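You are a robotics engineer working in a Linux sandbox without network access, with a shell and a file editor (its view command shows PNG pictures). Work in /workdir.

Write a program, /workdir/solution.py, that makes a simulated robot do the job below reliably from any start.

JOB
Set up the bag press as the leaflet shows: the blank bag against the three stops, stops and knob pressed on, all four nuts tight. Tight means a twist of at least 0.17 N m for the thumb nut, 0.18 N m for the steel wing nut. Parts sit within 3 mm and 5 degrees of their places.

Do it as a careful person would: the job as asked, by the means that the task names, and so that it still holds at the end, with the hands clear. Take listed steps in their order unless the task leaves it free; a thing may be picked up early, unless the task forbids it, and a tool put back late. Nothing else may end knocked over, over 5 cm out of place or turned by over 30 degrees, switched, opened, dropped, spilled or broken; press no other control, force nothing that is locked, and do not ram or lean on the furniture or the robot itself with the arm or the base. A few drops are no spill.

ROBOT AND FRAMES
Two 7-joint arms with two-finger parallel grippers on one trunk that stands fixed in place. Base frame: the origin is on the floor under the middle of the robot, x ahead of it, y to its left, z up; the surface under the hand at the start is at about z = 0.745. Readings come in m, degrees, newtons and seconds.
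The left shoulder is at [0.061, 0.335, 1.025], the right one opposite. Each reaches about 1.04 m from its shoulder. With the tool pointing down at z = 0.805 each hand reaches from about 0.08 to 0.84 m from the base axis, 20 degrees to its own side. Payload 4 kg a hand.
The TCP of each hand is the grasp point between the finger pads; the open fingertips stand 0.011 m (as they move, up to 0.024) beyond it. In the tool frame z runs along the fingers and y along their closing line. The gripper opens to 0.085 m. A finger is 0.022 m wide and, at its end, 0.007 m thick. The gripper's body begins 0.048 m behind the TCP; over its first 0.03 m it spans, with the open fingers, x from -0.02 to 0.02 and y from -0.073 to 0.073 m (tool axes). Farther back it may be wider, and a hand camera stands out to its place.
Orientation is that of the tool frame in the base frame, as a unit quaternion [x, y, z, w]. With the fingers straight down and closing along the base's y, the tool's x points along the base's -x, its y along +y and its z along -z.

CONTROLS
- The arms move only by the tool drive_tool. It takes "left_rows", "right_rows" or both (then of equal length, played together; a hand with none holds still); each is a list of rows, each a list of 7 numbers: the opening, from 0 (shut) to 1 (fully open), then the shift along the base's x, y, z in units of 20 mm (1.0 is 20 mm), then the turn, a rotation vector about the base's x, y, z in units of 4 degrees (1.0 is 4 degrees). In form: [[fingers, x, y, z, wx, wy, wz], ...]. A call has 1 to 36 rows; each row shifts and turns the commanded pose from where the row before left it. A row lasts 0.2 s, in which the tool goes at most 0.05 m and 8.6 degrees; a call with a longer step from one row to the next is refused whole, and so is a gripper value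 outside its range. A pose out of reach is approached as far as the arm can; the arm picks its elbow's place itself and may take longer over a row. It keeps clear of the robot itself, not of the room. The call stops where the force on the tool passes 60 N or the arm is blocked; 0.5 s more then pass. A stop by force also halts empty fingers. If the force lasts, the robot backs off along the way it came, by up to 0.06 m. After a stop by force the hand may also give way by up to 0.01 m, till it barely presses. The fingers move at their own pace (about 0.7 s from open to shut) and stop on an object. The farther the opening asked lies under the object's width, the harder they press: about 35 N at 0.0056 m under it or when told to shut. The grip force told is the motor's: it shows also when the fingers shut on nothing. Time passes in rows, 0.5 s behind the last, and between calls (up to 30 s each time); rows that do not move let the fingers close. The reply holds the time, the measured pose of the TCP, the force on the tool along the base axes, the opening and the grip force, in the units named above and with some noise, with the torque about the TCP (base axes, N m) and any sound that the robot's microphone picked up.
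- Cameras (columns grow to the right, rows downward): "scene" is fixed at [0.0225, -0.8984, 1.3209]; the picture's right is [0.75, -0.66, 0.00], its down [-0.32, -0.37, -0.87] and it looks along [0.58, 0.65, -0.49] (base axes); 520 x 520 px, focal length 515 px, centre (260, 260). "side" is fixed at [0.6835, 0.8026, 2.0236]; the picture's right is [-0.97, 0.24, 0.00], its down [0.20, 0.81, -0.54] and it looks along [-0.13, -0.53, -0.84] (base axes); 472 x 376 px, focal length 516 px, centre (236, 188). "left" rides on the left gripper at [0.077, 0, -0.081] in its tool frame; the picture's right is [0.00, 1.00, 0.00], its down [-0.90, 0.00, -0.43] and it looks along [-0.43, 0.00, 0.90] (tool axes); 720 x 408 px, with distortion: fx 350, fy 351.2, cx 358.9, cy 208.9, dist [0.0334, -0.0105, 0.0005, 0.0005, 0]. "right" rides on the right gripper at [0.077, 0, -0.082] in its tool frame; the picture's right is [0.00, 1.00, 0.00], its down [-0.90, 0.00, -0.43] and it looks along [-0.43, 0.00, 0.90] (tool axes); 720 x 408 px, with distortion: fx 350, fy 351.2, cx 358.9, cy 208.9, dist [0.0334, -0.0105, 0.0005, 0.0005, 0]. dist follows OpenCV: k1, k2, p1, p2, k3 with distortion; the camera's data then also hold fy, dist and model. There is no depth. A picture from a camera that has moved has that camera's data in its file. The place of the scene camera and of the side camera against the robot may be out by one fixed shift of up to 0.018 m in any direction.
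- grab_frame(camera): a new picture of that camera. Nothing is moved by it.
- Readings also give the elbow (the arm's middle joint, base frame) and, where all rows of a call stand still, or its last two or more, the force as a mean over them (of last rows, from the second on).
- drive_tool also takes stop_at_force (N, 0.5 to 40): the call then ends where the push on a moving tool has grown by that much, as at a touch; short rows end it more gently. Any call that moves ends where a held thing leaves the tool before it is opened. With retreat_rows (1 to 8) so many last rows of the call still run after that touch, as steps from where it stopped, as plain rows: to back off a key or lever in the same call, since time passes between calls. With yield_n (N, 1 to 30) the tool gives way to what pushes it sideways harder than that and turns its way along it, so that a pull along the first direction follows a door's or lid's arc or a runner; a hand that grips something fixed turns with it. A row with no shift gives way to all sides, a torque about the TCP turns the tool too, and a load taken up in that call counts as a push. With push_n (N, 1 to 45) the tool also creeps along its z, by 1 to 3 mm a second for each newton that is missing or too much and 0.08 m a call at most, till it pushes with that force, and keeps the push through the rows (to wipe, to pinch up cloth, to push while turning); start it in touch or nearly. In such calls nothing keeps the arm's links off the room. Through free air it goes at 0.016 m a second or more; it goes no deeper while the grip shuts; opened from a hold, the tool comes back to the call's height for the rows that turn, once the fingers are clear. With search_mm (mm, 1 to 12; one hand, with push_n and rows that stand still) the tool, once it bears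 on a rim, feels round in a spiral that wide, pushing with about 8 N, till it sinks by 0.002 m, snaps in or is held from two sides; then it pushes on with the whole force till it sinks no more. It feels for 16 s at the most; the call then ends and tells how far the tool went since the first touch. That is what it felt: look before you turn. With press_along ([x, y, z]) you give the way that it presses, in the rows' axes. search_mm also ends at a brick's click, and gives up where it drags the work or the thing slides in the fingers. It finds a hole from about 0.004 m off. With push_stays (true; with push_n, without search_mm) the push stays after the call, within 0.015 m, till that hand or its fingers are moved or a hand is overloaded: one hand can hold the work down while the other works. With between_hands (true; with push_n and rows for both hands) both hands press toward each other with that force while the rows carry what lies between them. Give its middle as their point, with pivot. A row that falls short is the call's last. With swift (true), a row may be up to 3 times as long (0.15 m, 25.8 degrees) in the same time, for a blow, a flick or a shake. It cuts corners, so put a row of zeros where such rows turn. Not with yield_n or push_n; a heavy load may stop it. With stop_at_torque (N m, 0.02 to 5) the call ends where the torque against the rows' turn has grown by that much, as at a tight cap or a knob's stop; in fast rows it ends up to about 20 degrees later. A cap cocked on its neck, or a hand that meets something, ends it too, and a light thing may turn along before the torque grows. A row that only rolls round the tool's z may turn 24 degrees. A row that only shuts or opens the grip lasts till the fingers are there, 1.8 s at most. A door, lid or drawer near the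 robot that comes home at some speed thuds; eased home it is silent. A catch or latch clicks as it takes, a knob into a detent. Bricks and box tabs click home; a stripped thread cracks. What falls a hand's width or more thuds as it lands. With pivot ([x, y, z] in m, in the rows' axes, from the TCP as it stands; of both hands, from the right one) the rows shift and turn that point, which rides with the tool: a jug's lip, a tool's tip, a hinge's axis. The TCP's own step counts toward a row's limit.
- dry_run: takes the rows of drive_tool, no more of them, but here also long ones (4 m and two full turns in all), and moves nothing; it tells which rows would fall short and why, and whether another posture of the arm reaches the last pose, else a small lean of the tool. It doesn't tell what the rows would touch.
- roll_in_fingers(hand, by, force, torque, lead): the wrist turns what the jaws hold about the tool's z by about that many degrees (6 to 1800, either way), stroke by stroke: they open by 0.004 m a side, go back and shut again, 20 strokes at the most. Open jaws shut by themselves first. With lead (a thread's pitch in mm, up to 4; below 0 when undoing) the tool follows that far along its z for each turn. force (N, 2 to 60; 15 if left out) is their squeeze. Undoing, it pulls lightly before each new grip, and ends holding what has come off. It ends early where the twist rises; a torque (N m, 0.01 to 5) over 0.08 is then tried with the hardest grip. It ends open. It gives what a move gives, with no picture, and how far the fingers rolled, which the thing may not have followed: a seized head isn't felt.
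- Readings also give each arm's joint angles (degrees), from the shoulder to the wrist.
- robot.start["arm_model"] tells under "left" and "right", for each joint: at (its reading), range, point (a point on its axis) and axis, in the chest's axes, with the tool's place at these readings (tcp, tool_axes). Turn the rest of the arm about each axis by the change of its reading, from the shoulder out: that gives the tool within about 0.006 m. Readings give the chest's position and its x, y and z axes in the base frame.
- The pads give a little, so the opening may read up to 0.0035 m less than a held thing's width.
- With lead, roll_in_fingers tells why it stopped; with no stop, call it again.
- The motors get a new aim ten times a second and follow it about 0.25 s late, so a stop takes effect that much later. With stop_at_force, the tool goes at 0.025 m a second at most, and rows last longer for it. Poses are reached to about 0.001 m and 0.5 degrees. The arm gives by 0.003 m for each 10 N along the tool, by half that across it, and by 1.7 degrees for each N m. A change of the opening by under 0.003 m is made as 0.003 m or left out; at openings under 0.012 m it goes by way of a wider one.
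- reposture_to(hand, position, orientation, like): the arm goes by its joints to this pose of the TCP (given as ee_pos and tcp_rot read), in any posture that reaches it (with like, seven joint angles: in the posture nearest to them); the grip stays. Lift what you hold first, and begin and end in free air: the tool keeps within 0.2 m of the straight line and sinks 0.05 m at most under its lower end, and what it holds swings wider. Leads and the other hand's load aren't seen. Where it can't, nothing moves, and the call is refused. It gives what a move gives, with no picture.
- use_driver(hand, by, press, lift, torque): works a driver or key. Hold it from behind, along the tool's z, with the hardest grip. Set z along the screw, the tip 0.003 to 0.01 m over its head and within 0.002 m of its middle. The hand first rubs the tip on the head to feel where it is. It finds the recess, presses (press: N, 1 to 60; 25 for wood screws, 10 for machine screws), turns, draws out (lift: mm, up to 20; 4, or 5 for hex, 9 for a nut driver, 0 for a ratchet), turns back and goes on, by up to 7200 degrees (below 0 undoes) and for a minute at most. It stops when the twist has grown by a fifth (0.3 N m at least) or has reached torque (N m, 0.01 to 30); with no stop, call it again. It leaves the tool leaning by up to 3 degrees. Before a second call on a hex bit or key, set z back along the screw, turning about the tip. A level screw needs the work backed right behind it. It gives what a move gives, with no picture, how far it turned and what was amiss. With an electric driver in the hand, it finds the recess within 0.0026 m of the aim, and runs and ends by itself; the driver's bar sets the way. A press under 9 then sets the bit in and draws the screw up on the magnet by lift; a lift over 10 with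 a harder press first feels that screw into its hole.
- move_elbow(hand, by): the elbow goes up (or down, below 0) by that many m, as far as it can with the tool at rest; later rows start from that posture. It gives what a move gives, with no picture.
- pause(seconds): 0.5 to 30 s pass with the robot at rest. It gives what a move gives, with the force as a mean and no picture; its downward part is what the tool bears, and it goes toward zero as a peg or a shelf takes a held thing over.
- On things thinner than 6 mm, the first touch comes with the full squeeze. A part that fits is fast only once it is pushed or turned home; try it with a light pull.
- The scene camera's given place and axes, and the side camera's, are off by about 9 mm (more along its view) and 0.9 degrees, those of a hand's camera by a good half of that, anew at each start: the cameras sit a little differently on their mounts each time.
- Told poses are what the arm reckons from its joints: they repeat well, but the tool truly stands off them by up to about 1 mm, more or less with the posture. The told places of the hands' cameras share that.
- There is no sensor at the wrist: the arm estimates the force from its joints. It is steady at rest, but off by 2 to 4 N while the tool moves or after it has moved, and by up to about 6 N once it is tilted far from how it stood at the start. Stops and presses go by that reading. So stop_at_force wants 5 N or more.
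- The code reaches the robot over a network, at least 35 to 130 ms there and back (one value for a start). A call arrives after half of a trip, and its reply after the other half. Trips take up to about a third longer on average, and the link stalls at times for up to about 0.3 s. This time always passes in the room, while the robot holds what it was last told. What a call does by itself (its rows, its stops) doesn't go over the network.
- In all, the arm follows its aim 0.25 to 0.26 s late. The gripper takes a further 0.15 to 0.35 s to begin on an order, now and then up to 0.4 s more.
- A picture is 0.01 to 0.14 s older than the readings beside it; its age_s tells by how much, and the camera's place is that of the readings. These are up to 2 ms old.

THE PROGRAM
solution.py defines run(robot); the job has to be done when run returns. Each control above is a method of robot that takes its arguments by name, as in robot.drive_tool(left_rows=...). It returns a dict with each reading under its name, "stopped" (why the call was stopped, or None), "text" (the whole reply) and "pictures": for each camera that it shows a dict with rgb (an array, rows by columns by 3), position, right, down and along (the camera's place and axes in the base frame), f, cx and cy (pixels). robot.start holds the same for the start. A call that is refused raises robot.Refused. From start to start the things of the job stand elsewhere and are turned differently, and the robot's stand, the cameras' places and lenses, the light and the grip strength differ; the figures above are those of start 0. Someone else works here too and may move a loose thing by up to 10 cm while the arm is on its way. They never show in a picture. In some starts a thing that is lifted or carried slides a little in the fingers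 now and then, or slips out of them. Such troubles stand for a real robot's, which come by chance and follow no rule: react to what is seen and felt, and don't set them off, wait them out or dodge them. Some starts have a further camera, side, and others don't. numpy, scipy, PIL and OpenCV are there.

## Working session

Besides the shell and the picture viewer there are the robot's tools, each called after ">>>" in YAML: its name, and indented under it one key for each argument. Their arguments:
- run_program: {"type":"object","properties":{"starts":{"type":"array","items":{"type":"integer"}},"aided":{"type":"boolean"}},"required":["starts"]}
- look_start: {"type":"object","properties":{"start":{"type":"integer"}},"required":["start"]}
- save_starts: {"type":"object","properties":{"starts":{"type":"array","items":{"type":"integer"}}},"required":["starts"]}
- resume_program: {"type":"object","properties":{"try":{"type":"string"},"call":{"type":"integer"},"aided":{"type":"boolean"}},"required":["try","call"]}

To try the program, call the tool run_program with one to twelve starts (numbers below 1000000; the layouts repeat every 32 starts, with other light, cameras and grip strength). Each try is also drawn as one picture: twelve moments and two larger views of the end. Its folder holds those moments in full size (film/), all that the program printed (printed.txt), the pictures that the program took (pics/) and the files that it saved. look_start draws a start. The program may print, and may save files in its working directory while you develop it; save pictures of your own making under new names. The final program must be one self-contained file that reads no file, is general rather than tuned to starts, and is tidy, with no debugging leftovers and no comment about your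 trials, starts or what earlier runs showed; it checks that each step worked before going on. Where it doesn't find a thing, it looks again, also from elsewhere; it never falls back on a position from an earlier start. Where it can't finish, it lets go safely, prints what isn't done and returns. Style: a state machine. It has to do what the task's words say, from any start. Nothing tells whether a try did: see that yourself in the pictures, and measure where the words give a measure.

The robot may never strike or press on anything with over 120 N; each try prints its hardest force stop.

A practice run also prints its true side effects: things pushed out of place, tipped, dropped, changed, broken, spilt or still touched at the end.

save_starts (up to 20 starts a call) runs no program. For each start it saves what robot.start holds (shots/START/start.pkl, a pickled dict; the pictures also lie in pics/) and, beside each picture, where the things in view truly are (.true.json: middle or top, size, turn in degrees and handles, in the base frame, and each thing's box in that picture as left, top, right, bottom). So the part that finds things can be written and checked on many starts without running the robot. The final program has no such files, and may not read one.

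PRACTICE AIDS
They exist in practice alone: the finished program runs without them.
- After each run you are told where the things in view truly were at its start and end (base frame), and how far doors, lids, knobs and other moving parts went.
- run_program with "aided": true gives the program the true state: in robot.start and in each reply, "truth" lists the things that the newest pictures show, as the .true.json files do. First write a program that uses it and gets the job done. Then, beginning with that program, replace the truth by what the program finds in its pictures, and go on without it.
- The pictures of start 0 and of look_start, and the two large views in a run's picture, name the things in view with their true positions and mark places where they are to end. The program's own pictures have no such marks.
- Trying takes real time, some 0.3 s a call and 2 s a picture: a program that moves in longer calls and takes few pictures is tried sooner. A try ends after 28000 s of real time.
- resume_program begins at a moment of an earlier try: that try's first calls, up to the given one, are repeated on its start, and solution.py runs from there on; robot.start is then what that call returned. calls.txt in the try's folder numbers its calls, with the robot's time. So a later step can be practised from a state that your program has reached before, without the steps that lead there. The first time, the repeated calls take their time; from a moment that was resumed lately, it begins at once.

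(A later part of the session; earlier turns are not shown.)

```bash
cd /workdir; cat src/d_calib.py src/e_find.py
```

```text
# ---------------------------------------------------------------- calibrating a hand camera

class Chart:
    """A level patch of the room, seen from straight above: rows run along x, columns along y."""

    def __init__(self, low, high, z, cell):
        self.low, self.high, self.z, self.cell = np.array(low[:2], float), np.array(high[:2], float), z, cell
        self.shape = tuple(np.ceil((self.high - self.low) / cell).astype(int))

    def points(self, cells):
        """From (column, row) to the room."""
        cells = np.asarray(cells, float)
        return np.concatenate([self.low + cells[..., ::-1] * self.cell, np.full(cells.shape[:-1] + (1,), self.z)], -1)

    def grid(self):
        return self.points(np.stack(np.meshgrid(np.arange(self.shape[1]), np.arange(self.shape[0])), -1))

    def pixels(self, view):
        """Each cell's place in the picture, and whether the picture shows it."""
        coarse = view.project(self.points(np.stack(np.meshgrid(*(np.arange(0, n + 8, 8) for n in self.shape[::-1])), -1)))
        columns, rows = np.meshgrid(*(np.arange(n, dtype=np.float32) / 8 for n in self.shape[::-1]))
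        pixels = cv2.remap(coarse.astype(np.float32), columns, rows, cv2.INTER_LINEAR)
        return pixels, (view.sample(pixels, view.open_area) > 0) & view.within(pixels)

    def draw(self, view):
        pixels, covered = self.pixels(view)
        return view.sample(pixels, view.rgb), covered


def colour_cast(colours):
    """The tint of pixels that are mostly grey in truth."""
    return np.median((colours + 6) / (colours + 6).mean(1, keepdims=True), 0)


def mount_by_pads(arm, pictures, shifts):
    """The camera's mount as the open finger pads tell it; they alone stay sharp in the mean picture."""
    mean = dict(pictures[0], rgb=np.mean([p["rgb"] for p in pictures], 0),
                position=np.zeros(3), right=X, down=Y, along=Z)
    views, shape = [View(mean)], pad_shape(round(arm.opening / MM, 1))
    expected = (arm.told_camera @ arm.mount).inv
    tries = [fit(views, shape, expected.shifted(np.array(shift) * (MM, MM, 1.5 * MM)), (8, 8, 12, 0.01, 0.01, 0.01), (12, 8, 5, 3, 2, 2))
             for shift in itertools.product(shifts, repeat=3)]
    pads = max(tries, key=lambda pose: edge_score(views, shape, pose))
    return arm.told_camera.inv @ pads.inv, edge_score(views, shape, pads)


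def feature_tracks(views, level):
    """Spots that show in several pictures: for each sighting its picture, its spot and its pixel."""
    found = []
    for view in views:
        reach = view.on_level([(0, 0), (719, 0), (160, 300), (560, 300)], level)
        chart = Chart(np.maximum(reach.min(0), view.pose.p - 0.35), np.minimum(reach.max(0), view.pose.p + 0.35), level, 0.7 * MM)
        image, covered = chart.draw(view)
        inner = cv2.erode(covered.astype(np.uint8), np.ones((15, 15), np.uint8))
        keys, looks = cv2.SIFT_create(1200, contrastThreshold=0.008).detectAndCompute(cv2.cvtColor(image, cv2.COLOR_RGB2GRAY), inner)
        keep = [i for i, key in enumerate(keys) if 2.5 < key.size < 20]
        found.append((chart.points(np.reshape([keys[i].pt for i in keep], (-1, 2))), looks[keep] if keep else np.zeros((0, 128))))
    links = []
    starts = np.cumsum([0] + [len(places) for places, _ in found])
    for (i, (places, looks)), (j, (others, other_looks)) in itertools.combinations(enumerate(found), 2):
        if min(len(places), len(others)) > 1:
            unlike = cdist(looks, other_looks) + 1e4 * (cdist(places, others) > 0.02)
            best, second = np.partition(unlike, 1, axis=1)[:, :2].T
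            links += [(starts[i] + a, starts[j] + unlike[a].argmin()) for a in np.flatnonzero((best < 170) & (best < 0.7 * second))]
    links = np.reshape(links, (-1, 2)).astype(int)
    graph = sparse.coo_matrix((np.ones(len(links)), links.T), shape=(starts[-1],) * 2)
    spot = connected_components(graph, directed=False)[1]
    picture = np.repeat(np.arange(len(views)), np.diff(starts))
    count = np.bincount(spot)
    distinct = np.bincount(np.unique(np.c_[spot, picture], axis=0)[:, 0])
    keep = ((count > 1) & (count == distinct))[spot]
    places = np.vstack([places for places, _ in found])
    return picture[keep], np.unique(spot[keep], return_inverse=True)[1], places[keep]


def adjust_mount(views, mount, pivot):
    """Bundle adjustment: turns the mount about the pivot (camera's frame) till the pictures agree on level surfaces."""
    picture, spot, places = feature_tracks(views, MAT_LEVEL)
    if len(spot) < 30:
        return mount
    seen = np.vstack([v.normalised(v.project(places[picture == i])) for i, v in enumerate(views) if (picture == i).any()])
    origins = np.array([(v.told @ mount).p for v in views])[picture]
    rotations = np.array([(v.told @ mount).R for v in views])[picture]
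    spots = np.stack([np.bincount(spot, places[:, k]) for k in range(3)], 1) / np.bincount(spot)[:, None]
    first_spot = 3 + 6 * len(views)
    columns = np.c_[np.tile(np.arange(3), (len(spot), 1)), 3 + 6 * picture[:, None] + np.arange(6),
                    first_spot + 3 * spot[:, None] + np.arange(3)]
    heights = first_spot + 2 + 3 * np.arange(len(spots))
    spread = np.r_[[0.007] * 3, np.tile([0.4 * MM] * 3 + [0.0006] * 3, len(views)), np.full(spots.size, 0.02)]

    def misses(u):
        local = np.einsum("nij,ni->nj", rotations, spots[spot] + u[:, 9:] - origins - u[:, 3:6])
        local = Rotation.from_rotvec(-u[:, :3]).apply(Rotation.from_rotvec(-u[:, 6:9]).apply(local) - pivot) + pivot
        return ((local[:, :2] / local[:, 2:] - seen) * views[0].focal).ravel()

    x = np.zeros(len(spread))
    for scale in (10, 6, 4, 2, 1, 0.7, 0.5, 0.5, 0.5):
        miss = misses(x[columns])
        slopes = np.stack([(misses(x[columns] + 1e-6 * e) - miss) / 1e-6 for e in np.eye(12)], 1)
        J = sparse.csr_matrix((slopes.ravel(), (np.repeat(np.arange(len(miss)), 12), np.repeat(columns, 2, 0).ravel())),
                              (len(miss), len(x)))
        error = np.linalg.norm(miss.reshape(-1, 2), axis=1)
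        weight = np.repeat(1 / (1 + (error / scale) ** 2) ** 2, 2) / 0.3 ** 2
        stiffness, strayed = spread ** -2.0, x.copy()
        if scale <= 2:
            above = (spots[:, 2] + x[heights])[:, None] - (BENCH_LEVEL, MAT_LEVEL, PLATE_LEVEL)
            strayed[heights] = above[np.arange(len(above)), np.abs(above).argmin(1)]
            stiffness[heights] += (MM * (1 + (strayed[heights] / (2.5 * MM * scale)) ** 2)) ** -2
        x -= spsolve((J.T @ sparse.diags(weight) @ J + sparse.diags(stiffness)).tocsc(), J.T @ (weight * miss) + stiffness * strayed)
    return mount @ Pose().turned(Rotation.from_rotvec(x[:3]).as_matrix(), pivot)


def calibrate(arm, pictures):
    """Finds where the camera truly sits on the hand; tells whether the pads were made out."""
    for shifts in ((-10, -5, 0, 5, 10), (-3, 0, 3), (-6, -1.5, 1.5, 6)):
        arm.mount, score = mount_by_pads(arm, pictures, shifts)
        if score > 0.7:
            break
    pivot = (arm.told_camera @ arm.mount).inv(np.zeros(3))
    arm.mount = adjust_mount([arm.view(p) for p in pictures], arm.mount, pivot)
    arm.mount, score = mount_by_pads(arm, pictures, [0])
    return score > 0.4


# ---------------------------------------------------------------- finding large things by their outlines

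def edge_field(views, chart):
    """The slope field over the chart, averaged over the views."""
    total, count = np.zeros(chart.shape, np.complex64), np.zeros(chart.shape, np.float32)
    fine = Chart(chart.low, chart.high, chart.z, chart.cell / 2)
    for view in views:
        pixels, covered = fine.pixels(view)
        field = slope_field(view.sample(pixels), covered)
        real, imaginary, weight = (cv2.GaussianBlur(a.astype(np.float32), (0, 0), 1)[::2, ::2] for a in (field.real, field.imag, covered))
        total += real + 1j * imaginary
        count += weight
    return total / (count + 0.3)


def outline_candidates(views, shape, resting, height, area, yaws, count):
    """Poses within the area at which the shape's edges at this height coincide with edges in the pictures."""
    points, tangents = resting(shape.points), shape.tangents @ resting.R.T
    rim = (np.abs(points[:, 2] - height) < 2.5 * MM) & (np.abs(tangents[:, 2]) < 0.2) & ~shape.smooth
    points, tangents = (a[rim, 0] + 1j * a[rim, 1] for a in (points, tangents))
    lengthwise = (tangents ** 2 * np.mean(tangents ** 2).conj()).real >= 0
    weights = np.where(lengthwise, lengthwise.sum(), (~lengthwise).sum()) ** -0.8
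    border = int(np.abs(points).max() / area.cell) + 2
    chart = Chart(area.low - border * area.cell, area.high + border * area.cell, area.z + height, area.cell)
    size = [fft.next_fast_len(n) for n in chart.shape]
    spectrum = fft.fft2(edge_field(views, chart), size)
    best, best_yaw = np.zeros(area.shape, np.float32), np.zeros(area.shape)
    for yaw in yaws:
        spin = np.exp(1j * np.radians(yaw))
        cells = points * spin / chart.cell
        template = np.zeros(size, np.complex64)
        np.add.at(template, (np.round(cells.real).astype(int), np.round(cells.imag).astype(int)), weights * (tangents * spin) ** 2)
        match = fft.ifft2(spectrum * fft.fft2(template).conj()).real[border:border + area.shape[0], border:border + area.shape[1]]
        best_yaw[match > best] = yaw
        best = np.maximum(best, match)
    return [placed(*area.grid[row, column], best_yaw[row, column]) @ resting for row, column in peaks(best, 3, 0)[:count]]


def level_shifts(reach, step):
    steps = np.linspace(-reach, reach, 2 * round(reach / step) + 1)
    return np.stack(np.meshgrid(steps, steps, 0), -1).reshape(-1, 3)


def slid_onto_edges(views, shapes, pose, reach):
    """The pose, slid level to where the shapes' edges are best borne out; parallel edges mislead a plain fit."""
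    shifts = level_shifts(reach, max(0.6 * MM, reach / 22))
    merit = -0.04 * np.linalg.norm(shifts, axis=1) / reach
    for shape in shapes:
        good, total = 0.0, 10.0
        for view in views:
            index, points, _, normals = shown_edges(view, shape, pose)
            if len(index):
                slopes = view.sample(view.project(points + shifts[:, None]), view.slopes()) @ (1, 1j)
                good += np.maximum(-(slopes * (normals @ (-1j, 1)) ** 2).real, 0) @ shape.weights[index]
                total += shape.weights[index].sum()
        merit += good / total
    return pose.shifted(shifts[merit.argmax()])


def centred_on_pins(views, pins, pose):
    """The pose, slid onto these pins, and how well they show: by their tops if those shine, else by their outlines."""
    shifts, shines = level_shifts(2.4 * MM, 0.15 * MM), []
    for view, piece in itertools.product(views, pins.pieces):
        rim = piece[piece[:, 2] == piece[:, 2].max()]
        if view.sees(pose(rim)).all():
            rings = [pose(rim + by * unit(rim - rim.mean(0))) + shifts[:, None] for by in (-0.3 * MM, 0.8 * MM)]
            inner, outer = (np.log(view.sample(view.project(ring)).mean(2) + 20) for ring in rings)
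            shines.append(np.tanh((inner - outer) / 0.25).mean(1))
    shine = np.mean(shines or [[0]], 0)
    if shine.max() > 0.7:
        return pose.shifted(shifts[shine.argmax()]), shine.max()
    fits = [fit(views, pins, pose.shifted(shift), (1, 1, 0.02, 0.01, 0.01, 0.01), (2, 2)) for shift in level_shifts(1.5 * MM, 1.5 * MM)]
    return max(((pose, edge_score(views, pins, pose)) for pose in fits), key=lambda pair: pair[1])


def colour_peak(views, tone, chart, size):
    """The middle of the square of this size that shows most of the colour."""
    total, count = np.zeros(chart.shape, np.float32), np.full(chart.shape, 1e-3, np.float32)
    for view in views:
        pixels, covered = chart.pixels(view)
        total += view.sample(pixels, view.likeness(tone)) * covered
        count += covered
    share = cv2.blur(total / count, (round(size / chart.cell),) * 2, borderType=cv2.BORDER_CONSTANT)
    return chart.grid[np.unravel_index(share.argmax(), share.shape)]


def peaks(image, apart, least):
    """(row, column) of the local maxima, the highest first."""
    found = np.argwhere((image == cv2.dilate(image, np.ones((2 * apart + 1,) * 2, np.uint8))) & (image > least))
    return found[np.argsort(-image[tuple(found.T)])]


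# ---------------------------------------------------------------- rating a supposed thing

def facing(view, shape, pose, points, normals):
    """Which of the shape's surface points the view shows well."""
    eye = pose.inv(view.pose.p)
    shown = (unit(eye - points) * normals).sum(1) > 0.3
    shown[shown] = view.sees(pose(points[shown])) & ~shape.hides(points[shown], eye)
    return shown


def colour_score(views, kind, pose):
    """The share of the thing's visible surface that has its colour."""
    likeness = [np.zeros(1)]
    for view in views:
        for tone, points, normals in kind.spots:
            shown = facing(view, kind.shape, pose, points, normals)
            if shown.any():
                likeness.append(view.sample(view.project(pose(points[shown]))[None], view.likeness(tone))[0])
    return np.concatenate(likeness).mean()


def hole_score(views, shape, pose):
    """From 1 where the holes that should show do so, to -1 where they don't."""
    votes = []
    for view in views:
        for centre, normal, radius in shape.marks:
            if facing(view, shape, pose, centre[None], normal[None])[0]:
                u = unit(np.cross(normal, (0.6, 0.7, 0.4)))
                ring = np.array([turn(normal, a) @ u for a in range(0, 360, 45)]) * radius
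                inner, outer = view.sample(view.project(pose(centre + [0.45 * ring, 1.55 * ring]))).sum(2) + 30
                votes.append(2 * ramp(np.median(outer) / inner.mean(), 1.05, 1.35) - 1)
    return sum(votes) / (len(votes) + 1)


def sighting(views, kind, pose):
    """A supposed thing, rated by how well the pictures bear it out: about 1 where it truly is."""
    good, total = edge_support(views, kind.shape, pose)
    thing = Thing(kind, pose, good / (total + 3) + 0.4 * colour_score(views, kind, pose) + 0.15 * hole_score(views, kind.shape, pose))
    thing.evidence = good
    return thing


# ---------------------------------------------------------------- finding small things by their colour

def colour_patches(views, chart, tones):
    """Places where a patch of a small part's colour, size and crispness shows: (tone, place), the clearest first."""
    blur = lambda image, size: cv2.GaussianBlur(image, (0, 0), size / chart.cell)
    total, count = np.zeros((len(tones) + 1,) + chart.shape, np.float32), np.full(chart.shape, 1e-3, np.float32)
    for view in views:
        pixels, covered = chart.pixels(view)
        slope = slope_field(view.sample(pixels), covered)
        crispness = blur(np.abs(slope), 9 * MM) - np.hypot(blur(slope.real, 9 * MM), blur(slope.imag, 9 * MM))
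        weight = blur(covered.astype(np.float32), 5 * MM) ** 4 * covered * (0.25 / np.linalg.norm(chart.grid - view.pose.p, axis=2)) ** 4
        total += np.array([crispness] + [view.sample(pixels, view.likeness(tone)) for tone in tones]) * weight
        count += weight
    crispness, *likenesses = total / count
    found = []
    for tone, likeness in zip(tones, likenesses):
        strength = (blur(likeness, 7 * MM) - blur(likeness, 25 * MM)) * ramp(crispness, 0.05, 0.25)
        found += [(strength[row, column], tone, chart.grid[row, column])
                  for row, column in peaks(strength, round(0.012 / chart.cell), 0.07)]
    return [(tone, place) for _, tone, place in sorted(found, key=lambda patch: -patch[0])]


def nearest_views(views, place, count):
    """The nearest few views that show the place and its surroundings."""
    around = place + box(-15, 15, -15, 15, 0, 10) * MM
    showing = ([view for view in views if view.sees(around).mean() > 0.8]
               or [view for view in views if view.sees((around + place) / 2).mean() > 0.6])
    return sorted(showing, key=lambda view: np.linalg.norm(view.pose.p - place))[:count]


def clearest_views(views, shape, pose, count):
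    """The few views that show most of the shape from nearest."""
    points = pose(shape.points[::max(1, len(shape.points) // 60)])
    shares = np.array([view.sees(points).mean() for view in views])
    merits = shares / [np.linalg.norm(view.pose.p - pose(shape.centre)) for view in views]
    return [views[i] for i in np.argsort(-merits)[:count] if shares[i] > 0.15]


def silhouette_guesses(views, kind, place, restings):
    """For each way of resting, the turns and places at which the thing best covers its colour in the first view."""
    view = views[0]
    middle = view.project(place)
    half = int(view.focal[0] * (kind.shape.radius + 4 * MM) / ((place - view.pose.p) @ view.pose.R[:, 2]) * 1.2)
    roam = max(8, half // 2)
    origin = np.round(middle).astype(int) - half
    likeness = cv2.getRectSubPix((view.likeness(kind.tone) - 0.4) * view.open_area, (2 * (half + roam) + 1,) * 2, tuple(origin + half + 0.0))
    guesses = []
    for resting in restings:
        period = 360 // sum(angle_between(same.R @ resting.R[2], resting.R[2]) < 1 for same in kind.same)
        tries = []
        for yaw in range(0, period, 15):
            pose = placed(*place[:2], 0, yaw) @ resting
            mask = view.silhouette(kind.shape, pose, origin, 2 * half + 1)
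            _, cover, _, corner = cv2.minMaxLoc(cv2.matchTemplate(likeness, mask, cv2.TM_CCORR))
            centre = pose(kind.shape.centre)
            moved = view.on_level(view.project(centre) + corner - roam, centre[2])[0]
            tries.append((cover, pose.shifted(moved - centre)))
        covers = np.array([cover for cover, _ in tries])
        local = np.flatnonzero((covers >= np.roll(covers, 1)) & (covers >= np.roll(covers, -1)))
        guesses += [tries[i] for i in sorted(local, key=lambda i: -covers[i])[:4]]
    return sorted(guesses, key=lambda guess: -guess[0])
```

```bash
cd /workdir; cat src/f_world.py
```

```text
# ---------------------------------------------------------------- what is known of the bench

RESTING, FREE = (6, 6, 0.8, 0.7, 0.7, 15), (6, 6, 5, 15, 15, 15)
DOUBTFUL, SURE = 0.6, 0.85
BENCH, BAG_CORNER = (-570, 570, -215, 380), (-480, -180, 20, 290)
STANDING = Pose((0, 0, 0.061), turn(X, 93))


def best(things):
    return max(things, key=lambda thing: thing.rating, default=None)


def nearest_resting(kind, pose):
    """The resting that is most like this pose, and the thing's own direction that points up in it."""
    ways = [(resting, same.R.T @ resting.R[2]) for resting in kind.restings for same in kind.same]
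    return min(ways, key=lambda way: angle_between(way[1], pose.R[2]))


class World:
    """The things found so far, each where it was last seen."""

    def __init__(self):
        self.things, self.hunches = [], []
        self.plate = self.mat = None

    def all(self, *kinds):
        return [thing for thing in self.things if thing.kind in kinds]

    def one(self, kind):
        return self.plate if kind is PLATE else self.all(kind)[0]

    def loose(self, *kinds):
        return [thing for thing in self.all(*kinds) if not thing.base]

    def others(self, *things):
        return [thing for thing in self.things if thing not in things]

    def forget(self, *things):
        self.things = self.others(*things)

    def without(self, *things):
        world = copy.copy(self)
        world.forget(*things)
        return world

    def riders(self, base):
        """The base with all that is fitted to it."""
        return [base] + [rider for thing in self.things if thing.base is base for rider in self.riders(thing)]

    def shift(self, base, motion):
        for thing in self.riders(base):
            thing.pose = motion @ thing.pose

    def missing(self, kind):
        return len(self.all(kind)) < kind.count

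    def area(self, x0, x1, y0, y1, z, cell):
        """A chart of this part of the bench, given in mm in the plate's frame."""
        corners = self.plate.pose(box(x0, x1, y0, y1, 0, 0) * MM)
        return Chart(corners.min(0), corners.max(0), z, cell)

    def ground(self, points, *but):
        """The height of the bench, the mat, the plate or the screen under the points."""
        level = np.full(len(points), BENCH_LEVEL)
        for surface in (self.mat, self.plate):
            inside = (np.abs(surface.pose.inv(points)[:, :2]) < surface.shape.corners[:, :2].max(0)).all(1)
            level[inside] = surface.pose.p[2]
        for screen in self.all(SCREEN):
            if screen not in but and screen.pose.tilt < 5:
                beyond_mesh = (np.abs(screen.pose.inv(points)[:, :2]) - (0.08, 0.075)).max(1)
                level = np.where(beyond_mesh < 0.02, screen.pose.p[2] + 0.02 * (beyond_mesh > 0), level)
        return level

    def levels(self, place, reach):
        """The heights on which a thing near this place may lie."""
        return sorted(set(self.ground(place + lathe([(0, 0), (reach, 0)], sides=8))))

    def dress(self, views, *but):
        """The views, knowing of all things but these."""
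        for view in views:
            view.surfaces = [surface for surface in (self.mat, self.plate) if surface]
        return [view.among(self.others(*but)) for view in views]

    def overlap(self, thing, *but):
        """The share of the thing that would lie inside other things."""
        points = thing.pose(thing.shape.points)
        inside = points[:, 2] < self.ground(points, thing, *but) - 4 * MM
        for other in self.others(thing, *but):
            if np.linalg.norm(other.place - thing.place) < other.shape.radius + thing.shape.radius:
                inside |= other.shape.contains(other.pose.inv(points), -0.5 * MM)
        return inside.mean()

    def clearance(self, boxes, pose, *but, enough=0.02):
        """How far these boxes stay from the ground and from all things but these."""
        corners, back = pose(box_corners(boxes)), pose.inv
        gap = min(enough, (corners[:, 2] - self.ground(corners, *self.all(SCREEN))).min())
        things = [self.plate] + self.others(*but)
        roughly = box_gaps(back([thing.place for thing in things]), boxes) - [thing.shape.radius for thing in things]
        for thing in itertools.compress(things, roughly < gap):
            gap = min(gap, box_gaps((back @ thing.pose)(thing.shape.points), boxes).min(),
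                      thing.shape.gaps(thing.pose.inv(corners)).min())
        return gap

    def has_room(self, thing, pose):
        """Whether the thing could stand here, on one level and clear of all else."""
        return (np.ptp(self.ground(pose(thing.shape.corners), thing)) < MM
                and self.clearance(thing.shape.boxes, pose.raised(0.02), thing) > 6 * MM
                and self.overlap(Thing(thing.kind, pose), thing) == 0)

    def nearest_obstacle(self, thing):
        """The loose part that crowds this one most, or None."""
        def room(other):
            points = other.pose(other.shape.points)
            apart = np.linalg.norm(points[:, :2] - thing.place[:2], axis=1) - (points[:, 2] - thing.place[2])
            return apart.min() + 0.03 * other.troubles

        return min((other for other in self.loose(SQUEEGEE, BAR, *SMALL_KINDS) if other is not thing and room(other) < 0.08),
                   key=room, default=None)

    def free_spots(self, thing, wishes, highest=PLATE_LEVEL):
        """For each wished place, a level spot near it with room for the thing."""
        chart = self.area(*BENCH, 0, 5 * MM)
        level = self.ground(chart.grid.reshape(-1, 3), *self.all(SCREEN)).reshape(chart.shape).astype(np.float32)
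        free = ((cv2.dilate(level, None) == cv2.erode(level, None)) & (level > MAT_LEVEL - MM) & (level < highest + MM)).astype(np.uint8)
        for other in self.others(thing):
            for piece in other.shape.pieces:
                cells = (other.pose(piece)[:, :2] - chart.low) / chart.cell
                cv2.fillConvexPoly(free, cv2.convexHull(np.round(cells[:, ::-1]).astype(np.int32)), 0)
        room = cv2.distanceTransform(free, cv2.DIST_L2, 3) * chart.cell - min(thing.shape.radius, 0.05)
        costs = [np.linalg.norm(chart.grid[..., :2] - wish[:2], axis=2) / 0.1 + 3 * ramp(room, 0.06, 0.01) + 9 * (room < 0.01)
                 for wish in wishes]
        cells = {np.unravel_index(cost.argmin(), chart.shape) for cost in costs}
        return [np.r_[chart.grid[cell][:2], level[cell]] for cell in sorted(cells)]

    # ------------------------------------------------------------ small parts

    def likeliest(self, sightings):
        """The sightings in order: first the one that is best borne out, explains most, and lies as things do."""
        most = max(thing.evidence for thing in sightings) + 1

        def likelihood(thing):
            resting, up = nearest_resting(thing.kind, thing.pose)
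            on_a_step = len(self.levels(thing.place, thing.shape.radius)) > 1
            propped = ramp(angle_between(up, thing.pose.R[2]), 2, 6) * (0.03 if on_a_step else 0.1)
            return (thing.rating + 0.3 * np.log((thing.evidence + 1) / most) + 0.08 * (resting is thing.kind.restings[0])
                    - propped - self.overlap(thing))

        return sorted(sightings, key=likelihood, reverse=True)

    def settle(self, thing, eye):
        """Slides the thing along the line of sight till it touches the ground; pictures tell its distance least well."""
        up = nearest_resting(thing.kind, thing.pose)[1]
        if angle_between(up, thing.pose.R[2]) < 4 and thing.kind in SMALL_KINDS:
            thing.pose = thing.pose.turned(Rotation.align_vectors([Z], [thing.pose.R @ up])[0].as_matrix(), thing.place)
        points = thing.pose(thing.shape.points)
        gaps = [(points[:, 2] - self.ground(points + shift, thing)).min() for shift in lathe([(0, 0), (2 * MM, 0)], sides=4)]
        gap, sight = min(gaps, key=abs), unit(eye - thing.place)
        if abs(gap) < 5 * MM:
            thing.pose = thing.pose.shifted(-gap * sight / sight[2])

    def identify(self, views, kinds, place, thorough=False, hints=()):
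        """The small part of one of these kinds that best explains what shows at this place."""
        views = nearest_views(views, place, 3)
        if not views:
            return None
        levels = self.levels(place, 0.015)

        def guesses(ways, count):
            ranked = {kind: silhouette_guesses(views, kind, place, ways(kind)) for kind in kinds}
            most = max(found[0][0] for found in ranked.values())
            return [(kind, pose) for kind in kinds for cover, pose in ranked[kind][:count] if cover >= min(0.6 * most, most)]

        found = [sighting(views, kind, fit(views[:2], kind.shape, pose, RESTING, (5, 3, 2)))
                 for kind, pose in guesses(lambda kind: [way.raised(z) for way in kind.restings for z in levels], 14)]
        found += [sighting(views, thing.kind, fit(views, thing.shape, thing.pose, RESTING)) for thing in hints]
        found = self.likeliest(found)[:4]
        if len(views) > 1 and found[0].rating > 0.4:
            found += [sighting(views, thing.kind, fit(views, thing.shape, thing.pose, FREE, (5, 4, 3, 2, 2))) for thing in found]
            if thorough and best(found).rating < 1:
                found += [sighting(views, kind, fit(views, kind.shape, pose, FREE, (8, 6, 4, 3, 2, 2)))
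                          for kind, pose in guesses(lambda kind: [way.raised(levels[0]) for way in kind.leanings], 40)]
        return self.likeliest(found)[0]

    def spot_small_parts(self, views, kinds, anywhere=False, patience=12):
        """Adds the missing parts of these kinds that the views clearly show; unclear patches become hunches."""
        flat = self.all(BAG, SCREEN) if anywhere else []
        chart, tried = self.area(*BENCH, MAT_LEVEL + 8 * MM, 1.5 * MM), []
        for tone, place in colour_patches(self.dress(views, *flat), chart, sorted({kind.tone for kind in kinds})):
            alike = lookalikes(tone)
            taken = any(np.linalg.norm((thing.place - place)[:2]) < thing.shape.radius for thing in self.all(*SMALL_KINDS))
            again = any(alike == kinds_tried and np.linalg.norm(place - there) < 0.012 for kinds_tried, there in tried)
            printed = not anywhere and any((np.abs(screen.pose.inv(place)[:2]) < 0.1).all() for screen in self.all(SCREEN))
            if taken or again or printed or not patience or not any(self.missing(kind) for kind in alike if kind in kinds):
                continue
            tried.append((alike, place))
            place = np.r_[place[:2], self.ground(place[None])[0] + 8 * MM]
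            thing = self.identify(self.dress(views, *flat), alike, place)
            if not (thing and self.admit(thing, SURE)):
                self.hunches.append((thing.rating - 0.05 * len(self.hunches) if thing else 0.0, alike, place))
                patience -= 1

    def admit(self, thing, least):
        """Adds a sighting that is good enough; if there are then too many of its kind, the worst one goes."""
        if thing.rating < least or self.overlap(thing) > 0.2:
            return False
        self.things.append(thing)
        self.forget(*sorted(self.all(thing.kind), key=lambda other: (bool(other.base), other.rating))[:-thing.kind.count])
        return True

    # ------------------------------------------------------------ large things

    def sight(self, views, kind, pose, slack):
        """A sighting of a large thing near this pose."""
        near = clearest_views(self.dress(views), kind.shape, pose, 4 if kind.shape.radius < 0.2 else len(views))
        return sighting(near, kind, fit(near, kind.shape, pose, slack, (8, 5, 3, 2, 2)))

    def sight_large(self, views, kind, restings, area, yaws, count=5):
        """Sightings of a large thing that rests in one of these ways within the area."""
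        found = []
        for resting in restings:
            points = resting(kind.shape.points)
            lengths = np.array([np.sum(np.abs(points[:, 2] - z) < 2 * MM) for z in points[:, 2]])
            height = points[lengths > 0.5 * lengths.max(), 2].max()
            middle = resting.inv(points[np.abs(points[:, 2] - height) < 2 * MM].mean(0))
            for pose in outline_candidates(self.dress(views), kind.shape, resting, height, area, yaws, count):
                for flip in (0, 180) if np.ptp(yaws) > 150 and kind is not SCREEN else (0,):
                    found.append(self.sight(views, kind, pose.turned(turn(Z, flip), pose(middle)), (8, 8, 0.3, 0.7, 0.7, 3)))
        return found

    def pin_score(self, views, screen, pose):
        """How well the views show the screen's pin where this pose puts it."""
        pin = Shape(SCREEN_PINS, step=0.7)
        views = clearest_views(self.dress(views, screen), pin, pose, 4)
        return edge_score(views, pin, fit(views, pin, pose, (1, 1, 0.3, 0.01, 0.01, 0.01), (3, 2)))

    def spot_large(self, views, kind, area=BENCH, all_ways=False, hints=()):
        """Adds this large loose thing if the views show it within the area."""
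        restings = kind.restings if kind is SQUEEGEE or all_ways and kind is not SCREEN else kind.restings[:1]
        yaws = range(0, 180, 2 if kind.shape.radius > 0.1 else 4)
        chart = self.area(*area, MAT_LEVEL, 2.5 * MM)
        if kind is BAG:
            yaw = round(self.plate.pose.yaw)
            found = self.sight_large(views, BAG, [STANDING], chart, range(yaw - 30, yaw + 31, 2))
            found += [self.sight(views, BAG, best(found).pose @ placed(x * MM), RESTING) for x in (-24, -12, 12, 24)]
        else:
            found = self.sight_large([view.among([self.plate]) for view in views], kind, restings, chart, yaws)
        if all_ways:
            found += self.sight_large(views, kind, restings, self.area(-150, 150, -150, 150, PLATE_LEVEL, 2.5 * MM), yaws)
        found += [self.sight(views, kind, pose, slack) for pose in hints for slack in (RESTING, FREE)]
        thing = best(thing for thing in found if self.overlap(thing) < 0.15)
        if not thing or thing.rating < DOUBTFUL + 0.1 * (kind is BAR):
            return None
        if kind is SCREEN:
            thing.pose = max((thing.pose @ way for way in TWO_WAYS), key=lambda pose: self.pin_score(views, thing, pose))
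        if kind is BAG and thing.pose.tilt > 60:
            self.things.append(Thing(BAG_STAND, placed(*thing.pose((0, -0.05, 0))[:2], MAT_LEVEL, thing.pose.yaw)))
        self.things.append(thing)
        return thing

    def spot_again(self, views, thing):
        """Looks for the thing at its last place; tells whether it is there, else it is forgotten."""
        self.forget(thing, *self.all(BAG_STAND) * (thing.kind is BAG and thing.pose.tilt > 60))
        if thing.kind in SMALL_KINDS:
            seen = self.spot_at(views, lookalikes(thing.kind.tone), thing.place, [thing])
        else:
            x, y, _ = self.plate.pose.inv(thing.place) / MM
            seen = self.spot_large(views, thing.kind, (x - 120, x + 120, y - 120, y + 120), thing.troubles > 0, [thing.pose])
        if seen and seen.kind is thing.kind:
            thing.pose, thing.rating = seen.pose, seen.rating
            self.things = self.others(seen) + [thing]
        return thing in self.things

    def spot_at(self, views, kinds, place, hints=()):
        """Adds the small part that close views show at this place, and returns it."""
        thing = self.identify(self.dress(views), kinds, place, True, hints)
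        if thing:
            self.settle(thing, np.mean([view.pose.p for view in views], 0))
        return thing if thing and self.admit(thing, SURE) else None

    def spot_plate(self, views):
        """Finds the plate roughly; till the mat and the leaflet are found, all the room behind it counts as taken."""
        middle = colour_peak(views, "green", Chart((0.1, -0.6), (1.1, 0.6), PLATE_LEVEL, 6 * MM), 0.29)
        plate = best(self.sight_large(views, PLATE, [placed(z=PLATE_THICKNESS)],
                                      Chart(middle - 0.05, middle + 0.05, MAT_LEVEL, 3 * MM), range(-120, -59, 2)))
        if plate and plate.rating > DOUBTFUL:
            self.plate = Thing(PLATE, placed(*plate.pose.p[:2], PLATE_LEVEL, plate.pose.yaw))
            self.mat = Thing(MAT, self.plate.pose.raised(-PLATE_THICKNESS))
            self.things = [Thing(EASEL, self.mat.pose @ placed(x, 0.17)) for x in (-0.05, 0.05)]

    def plate_near(self, views, pose):
        """A sighting of the plate within a few centimetres of this pose."""
        near = clearest_views(views, PLATE_SHAPE, pose, 6)
        pose = fit(near, PLATE_SHAPE, pose, (15, 15, 0.05, 0.005, 0.005, 2), (14, 8, 5, 3))
        pose = slid_onto_edges(near, [PLATE_SHAPE, PINS_SHAPE], pose, 0.027)
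        pose = fit(views, WHOLE_PLATE_SHAPE, pose, (2, 2, 0.05, 0.005, 0.005, 0.5), (3, 2, 2))
        return sighting(near, PLATE, placed(*pose.p[:2], PLATE_LEVEL, pose.yaw))

    def track_plate(self, views):
        """Finds where the plate has been shifted to; what is fitted to it has gone along."""
        yaw, middle = round(self.plate.pose.yaw), self.plate.pose.p[:2]
        found = [self.plate_near(self.dress(views, *self.all(PINS)), self.plate.pose)]
        if found[0].rating < SURE:
            views = self.dress(views, *self.riders(self.plate))
            chart = Chart(middle - 0.12, middle + 0.12, MAT_LEVEL, 3 * MM)
            found += [self.plate_near(views, pose) for pose in
                      outline_candidates(views, PLATE_SHAPE, placed(z=PLATE_THICKNESS), PLATE_THICKNESS, chart, range(yaw - 20, yaw + 21, 2), 3)]
        seen = best(found)
        log("plate", (seen.pose.p - self.plate.pose.p) / MM, seen.pose.yaw - self.plate.pose.yaw, [it.rating for it in found])  #DEV
        if seen.rating > DOUBTFUL:
            self.shift(self.plate, seen.pose @ self.plate.pose.inv)

    def spot_fixtures(self, views):
        """Finds the plate exactly, the mat under it and the leaflet's easel behind it."""
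        self.things = []
        self.plate.pose = self.plate_near(views, self.plate.pose).pose
        yaw = round(self.plate.pose.yaw)
        mat = best(self.sight_large(views, MAT, [placed(z=MAT_THICKNESS)],
                                    self.area(-200, 200, -150, 200, BENCH_LEVEL, 3 * MM), range(yaw - 6, yaw + 7), 3))
        self.mat.pose = placed(*mat.pose.p[:2], MAT_LEVEL, mat.pose.yaw)
        feet = outline_candidates(views, LEAFLET_SHAPE, Pose(), 3 * MM, self.area(-250, 250, 165, 330, MAT_LEVEL, 2.5 * MM),
                                  np.arange(yaw - 8, yaw + 8, 0.5), 3)
        near = clearest_views(views, LEAFLET_SHAPE, feet[0], 8)
        leaflet = best(sighting(near, LEAFLET, fit(near, LEAFLET_SHAPE, foot @ placed(x * MM), (10, 5, 0.3, 0.1, 0.1, 1), (12, 6, 3)))
                       for foot in feet for x in range(-60, 61, 12))
        self.things = [Thing(PINS, self.plate.pose), Thing(EASEL, leaflet.pose)]
        self.things[0].base = self.plate
        return min(mat.rating, leaflet.rating) > DOUBTFUL

    def spot_loose_things(self, views, kinds, all_ways=False):
        """Adds what is missing of these kinds, the large ones first."""
        for kind in kinds:
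            if kind not in SMALL_KINDS and self.missing(kind):
                self.spot_large(views, kind, BAG_CORNER if kind is BAG and not all_ways else BENCH, all_ways)
        if any(self.missing(kind) for kind in kinds if kind in SMALL_KINDS):
            self.spot_small_parts(views, [kind for kind in kinds if kind in SMALL_KINDS], all_ways)
```

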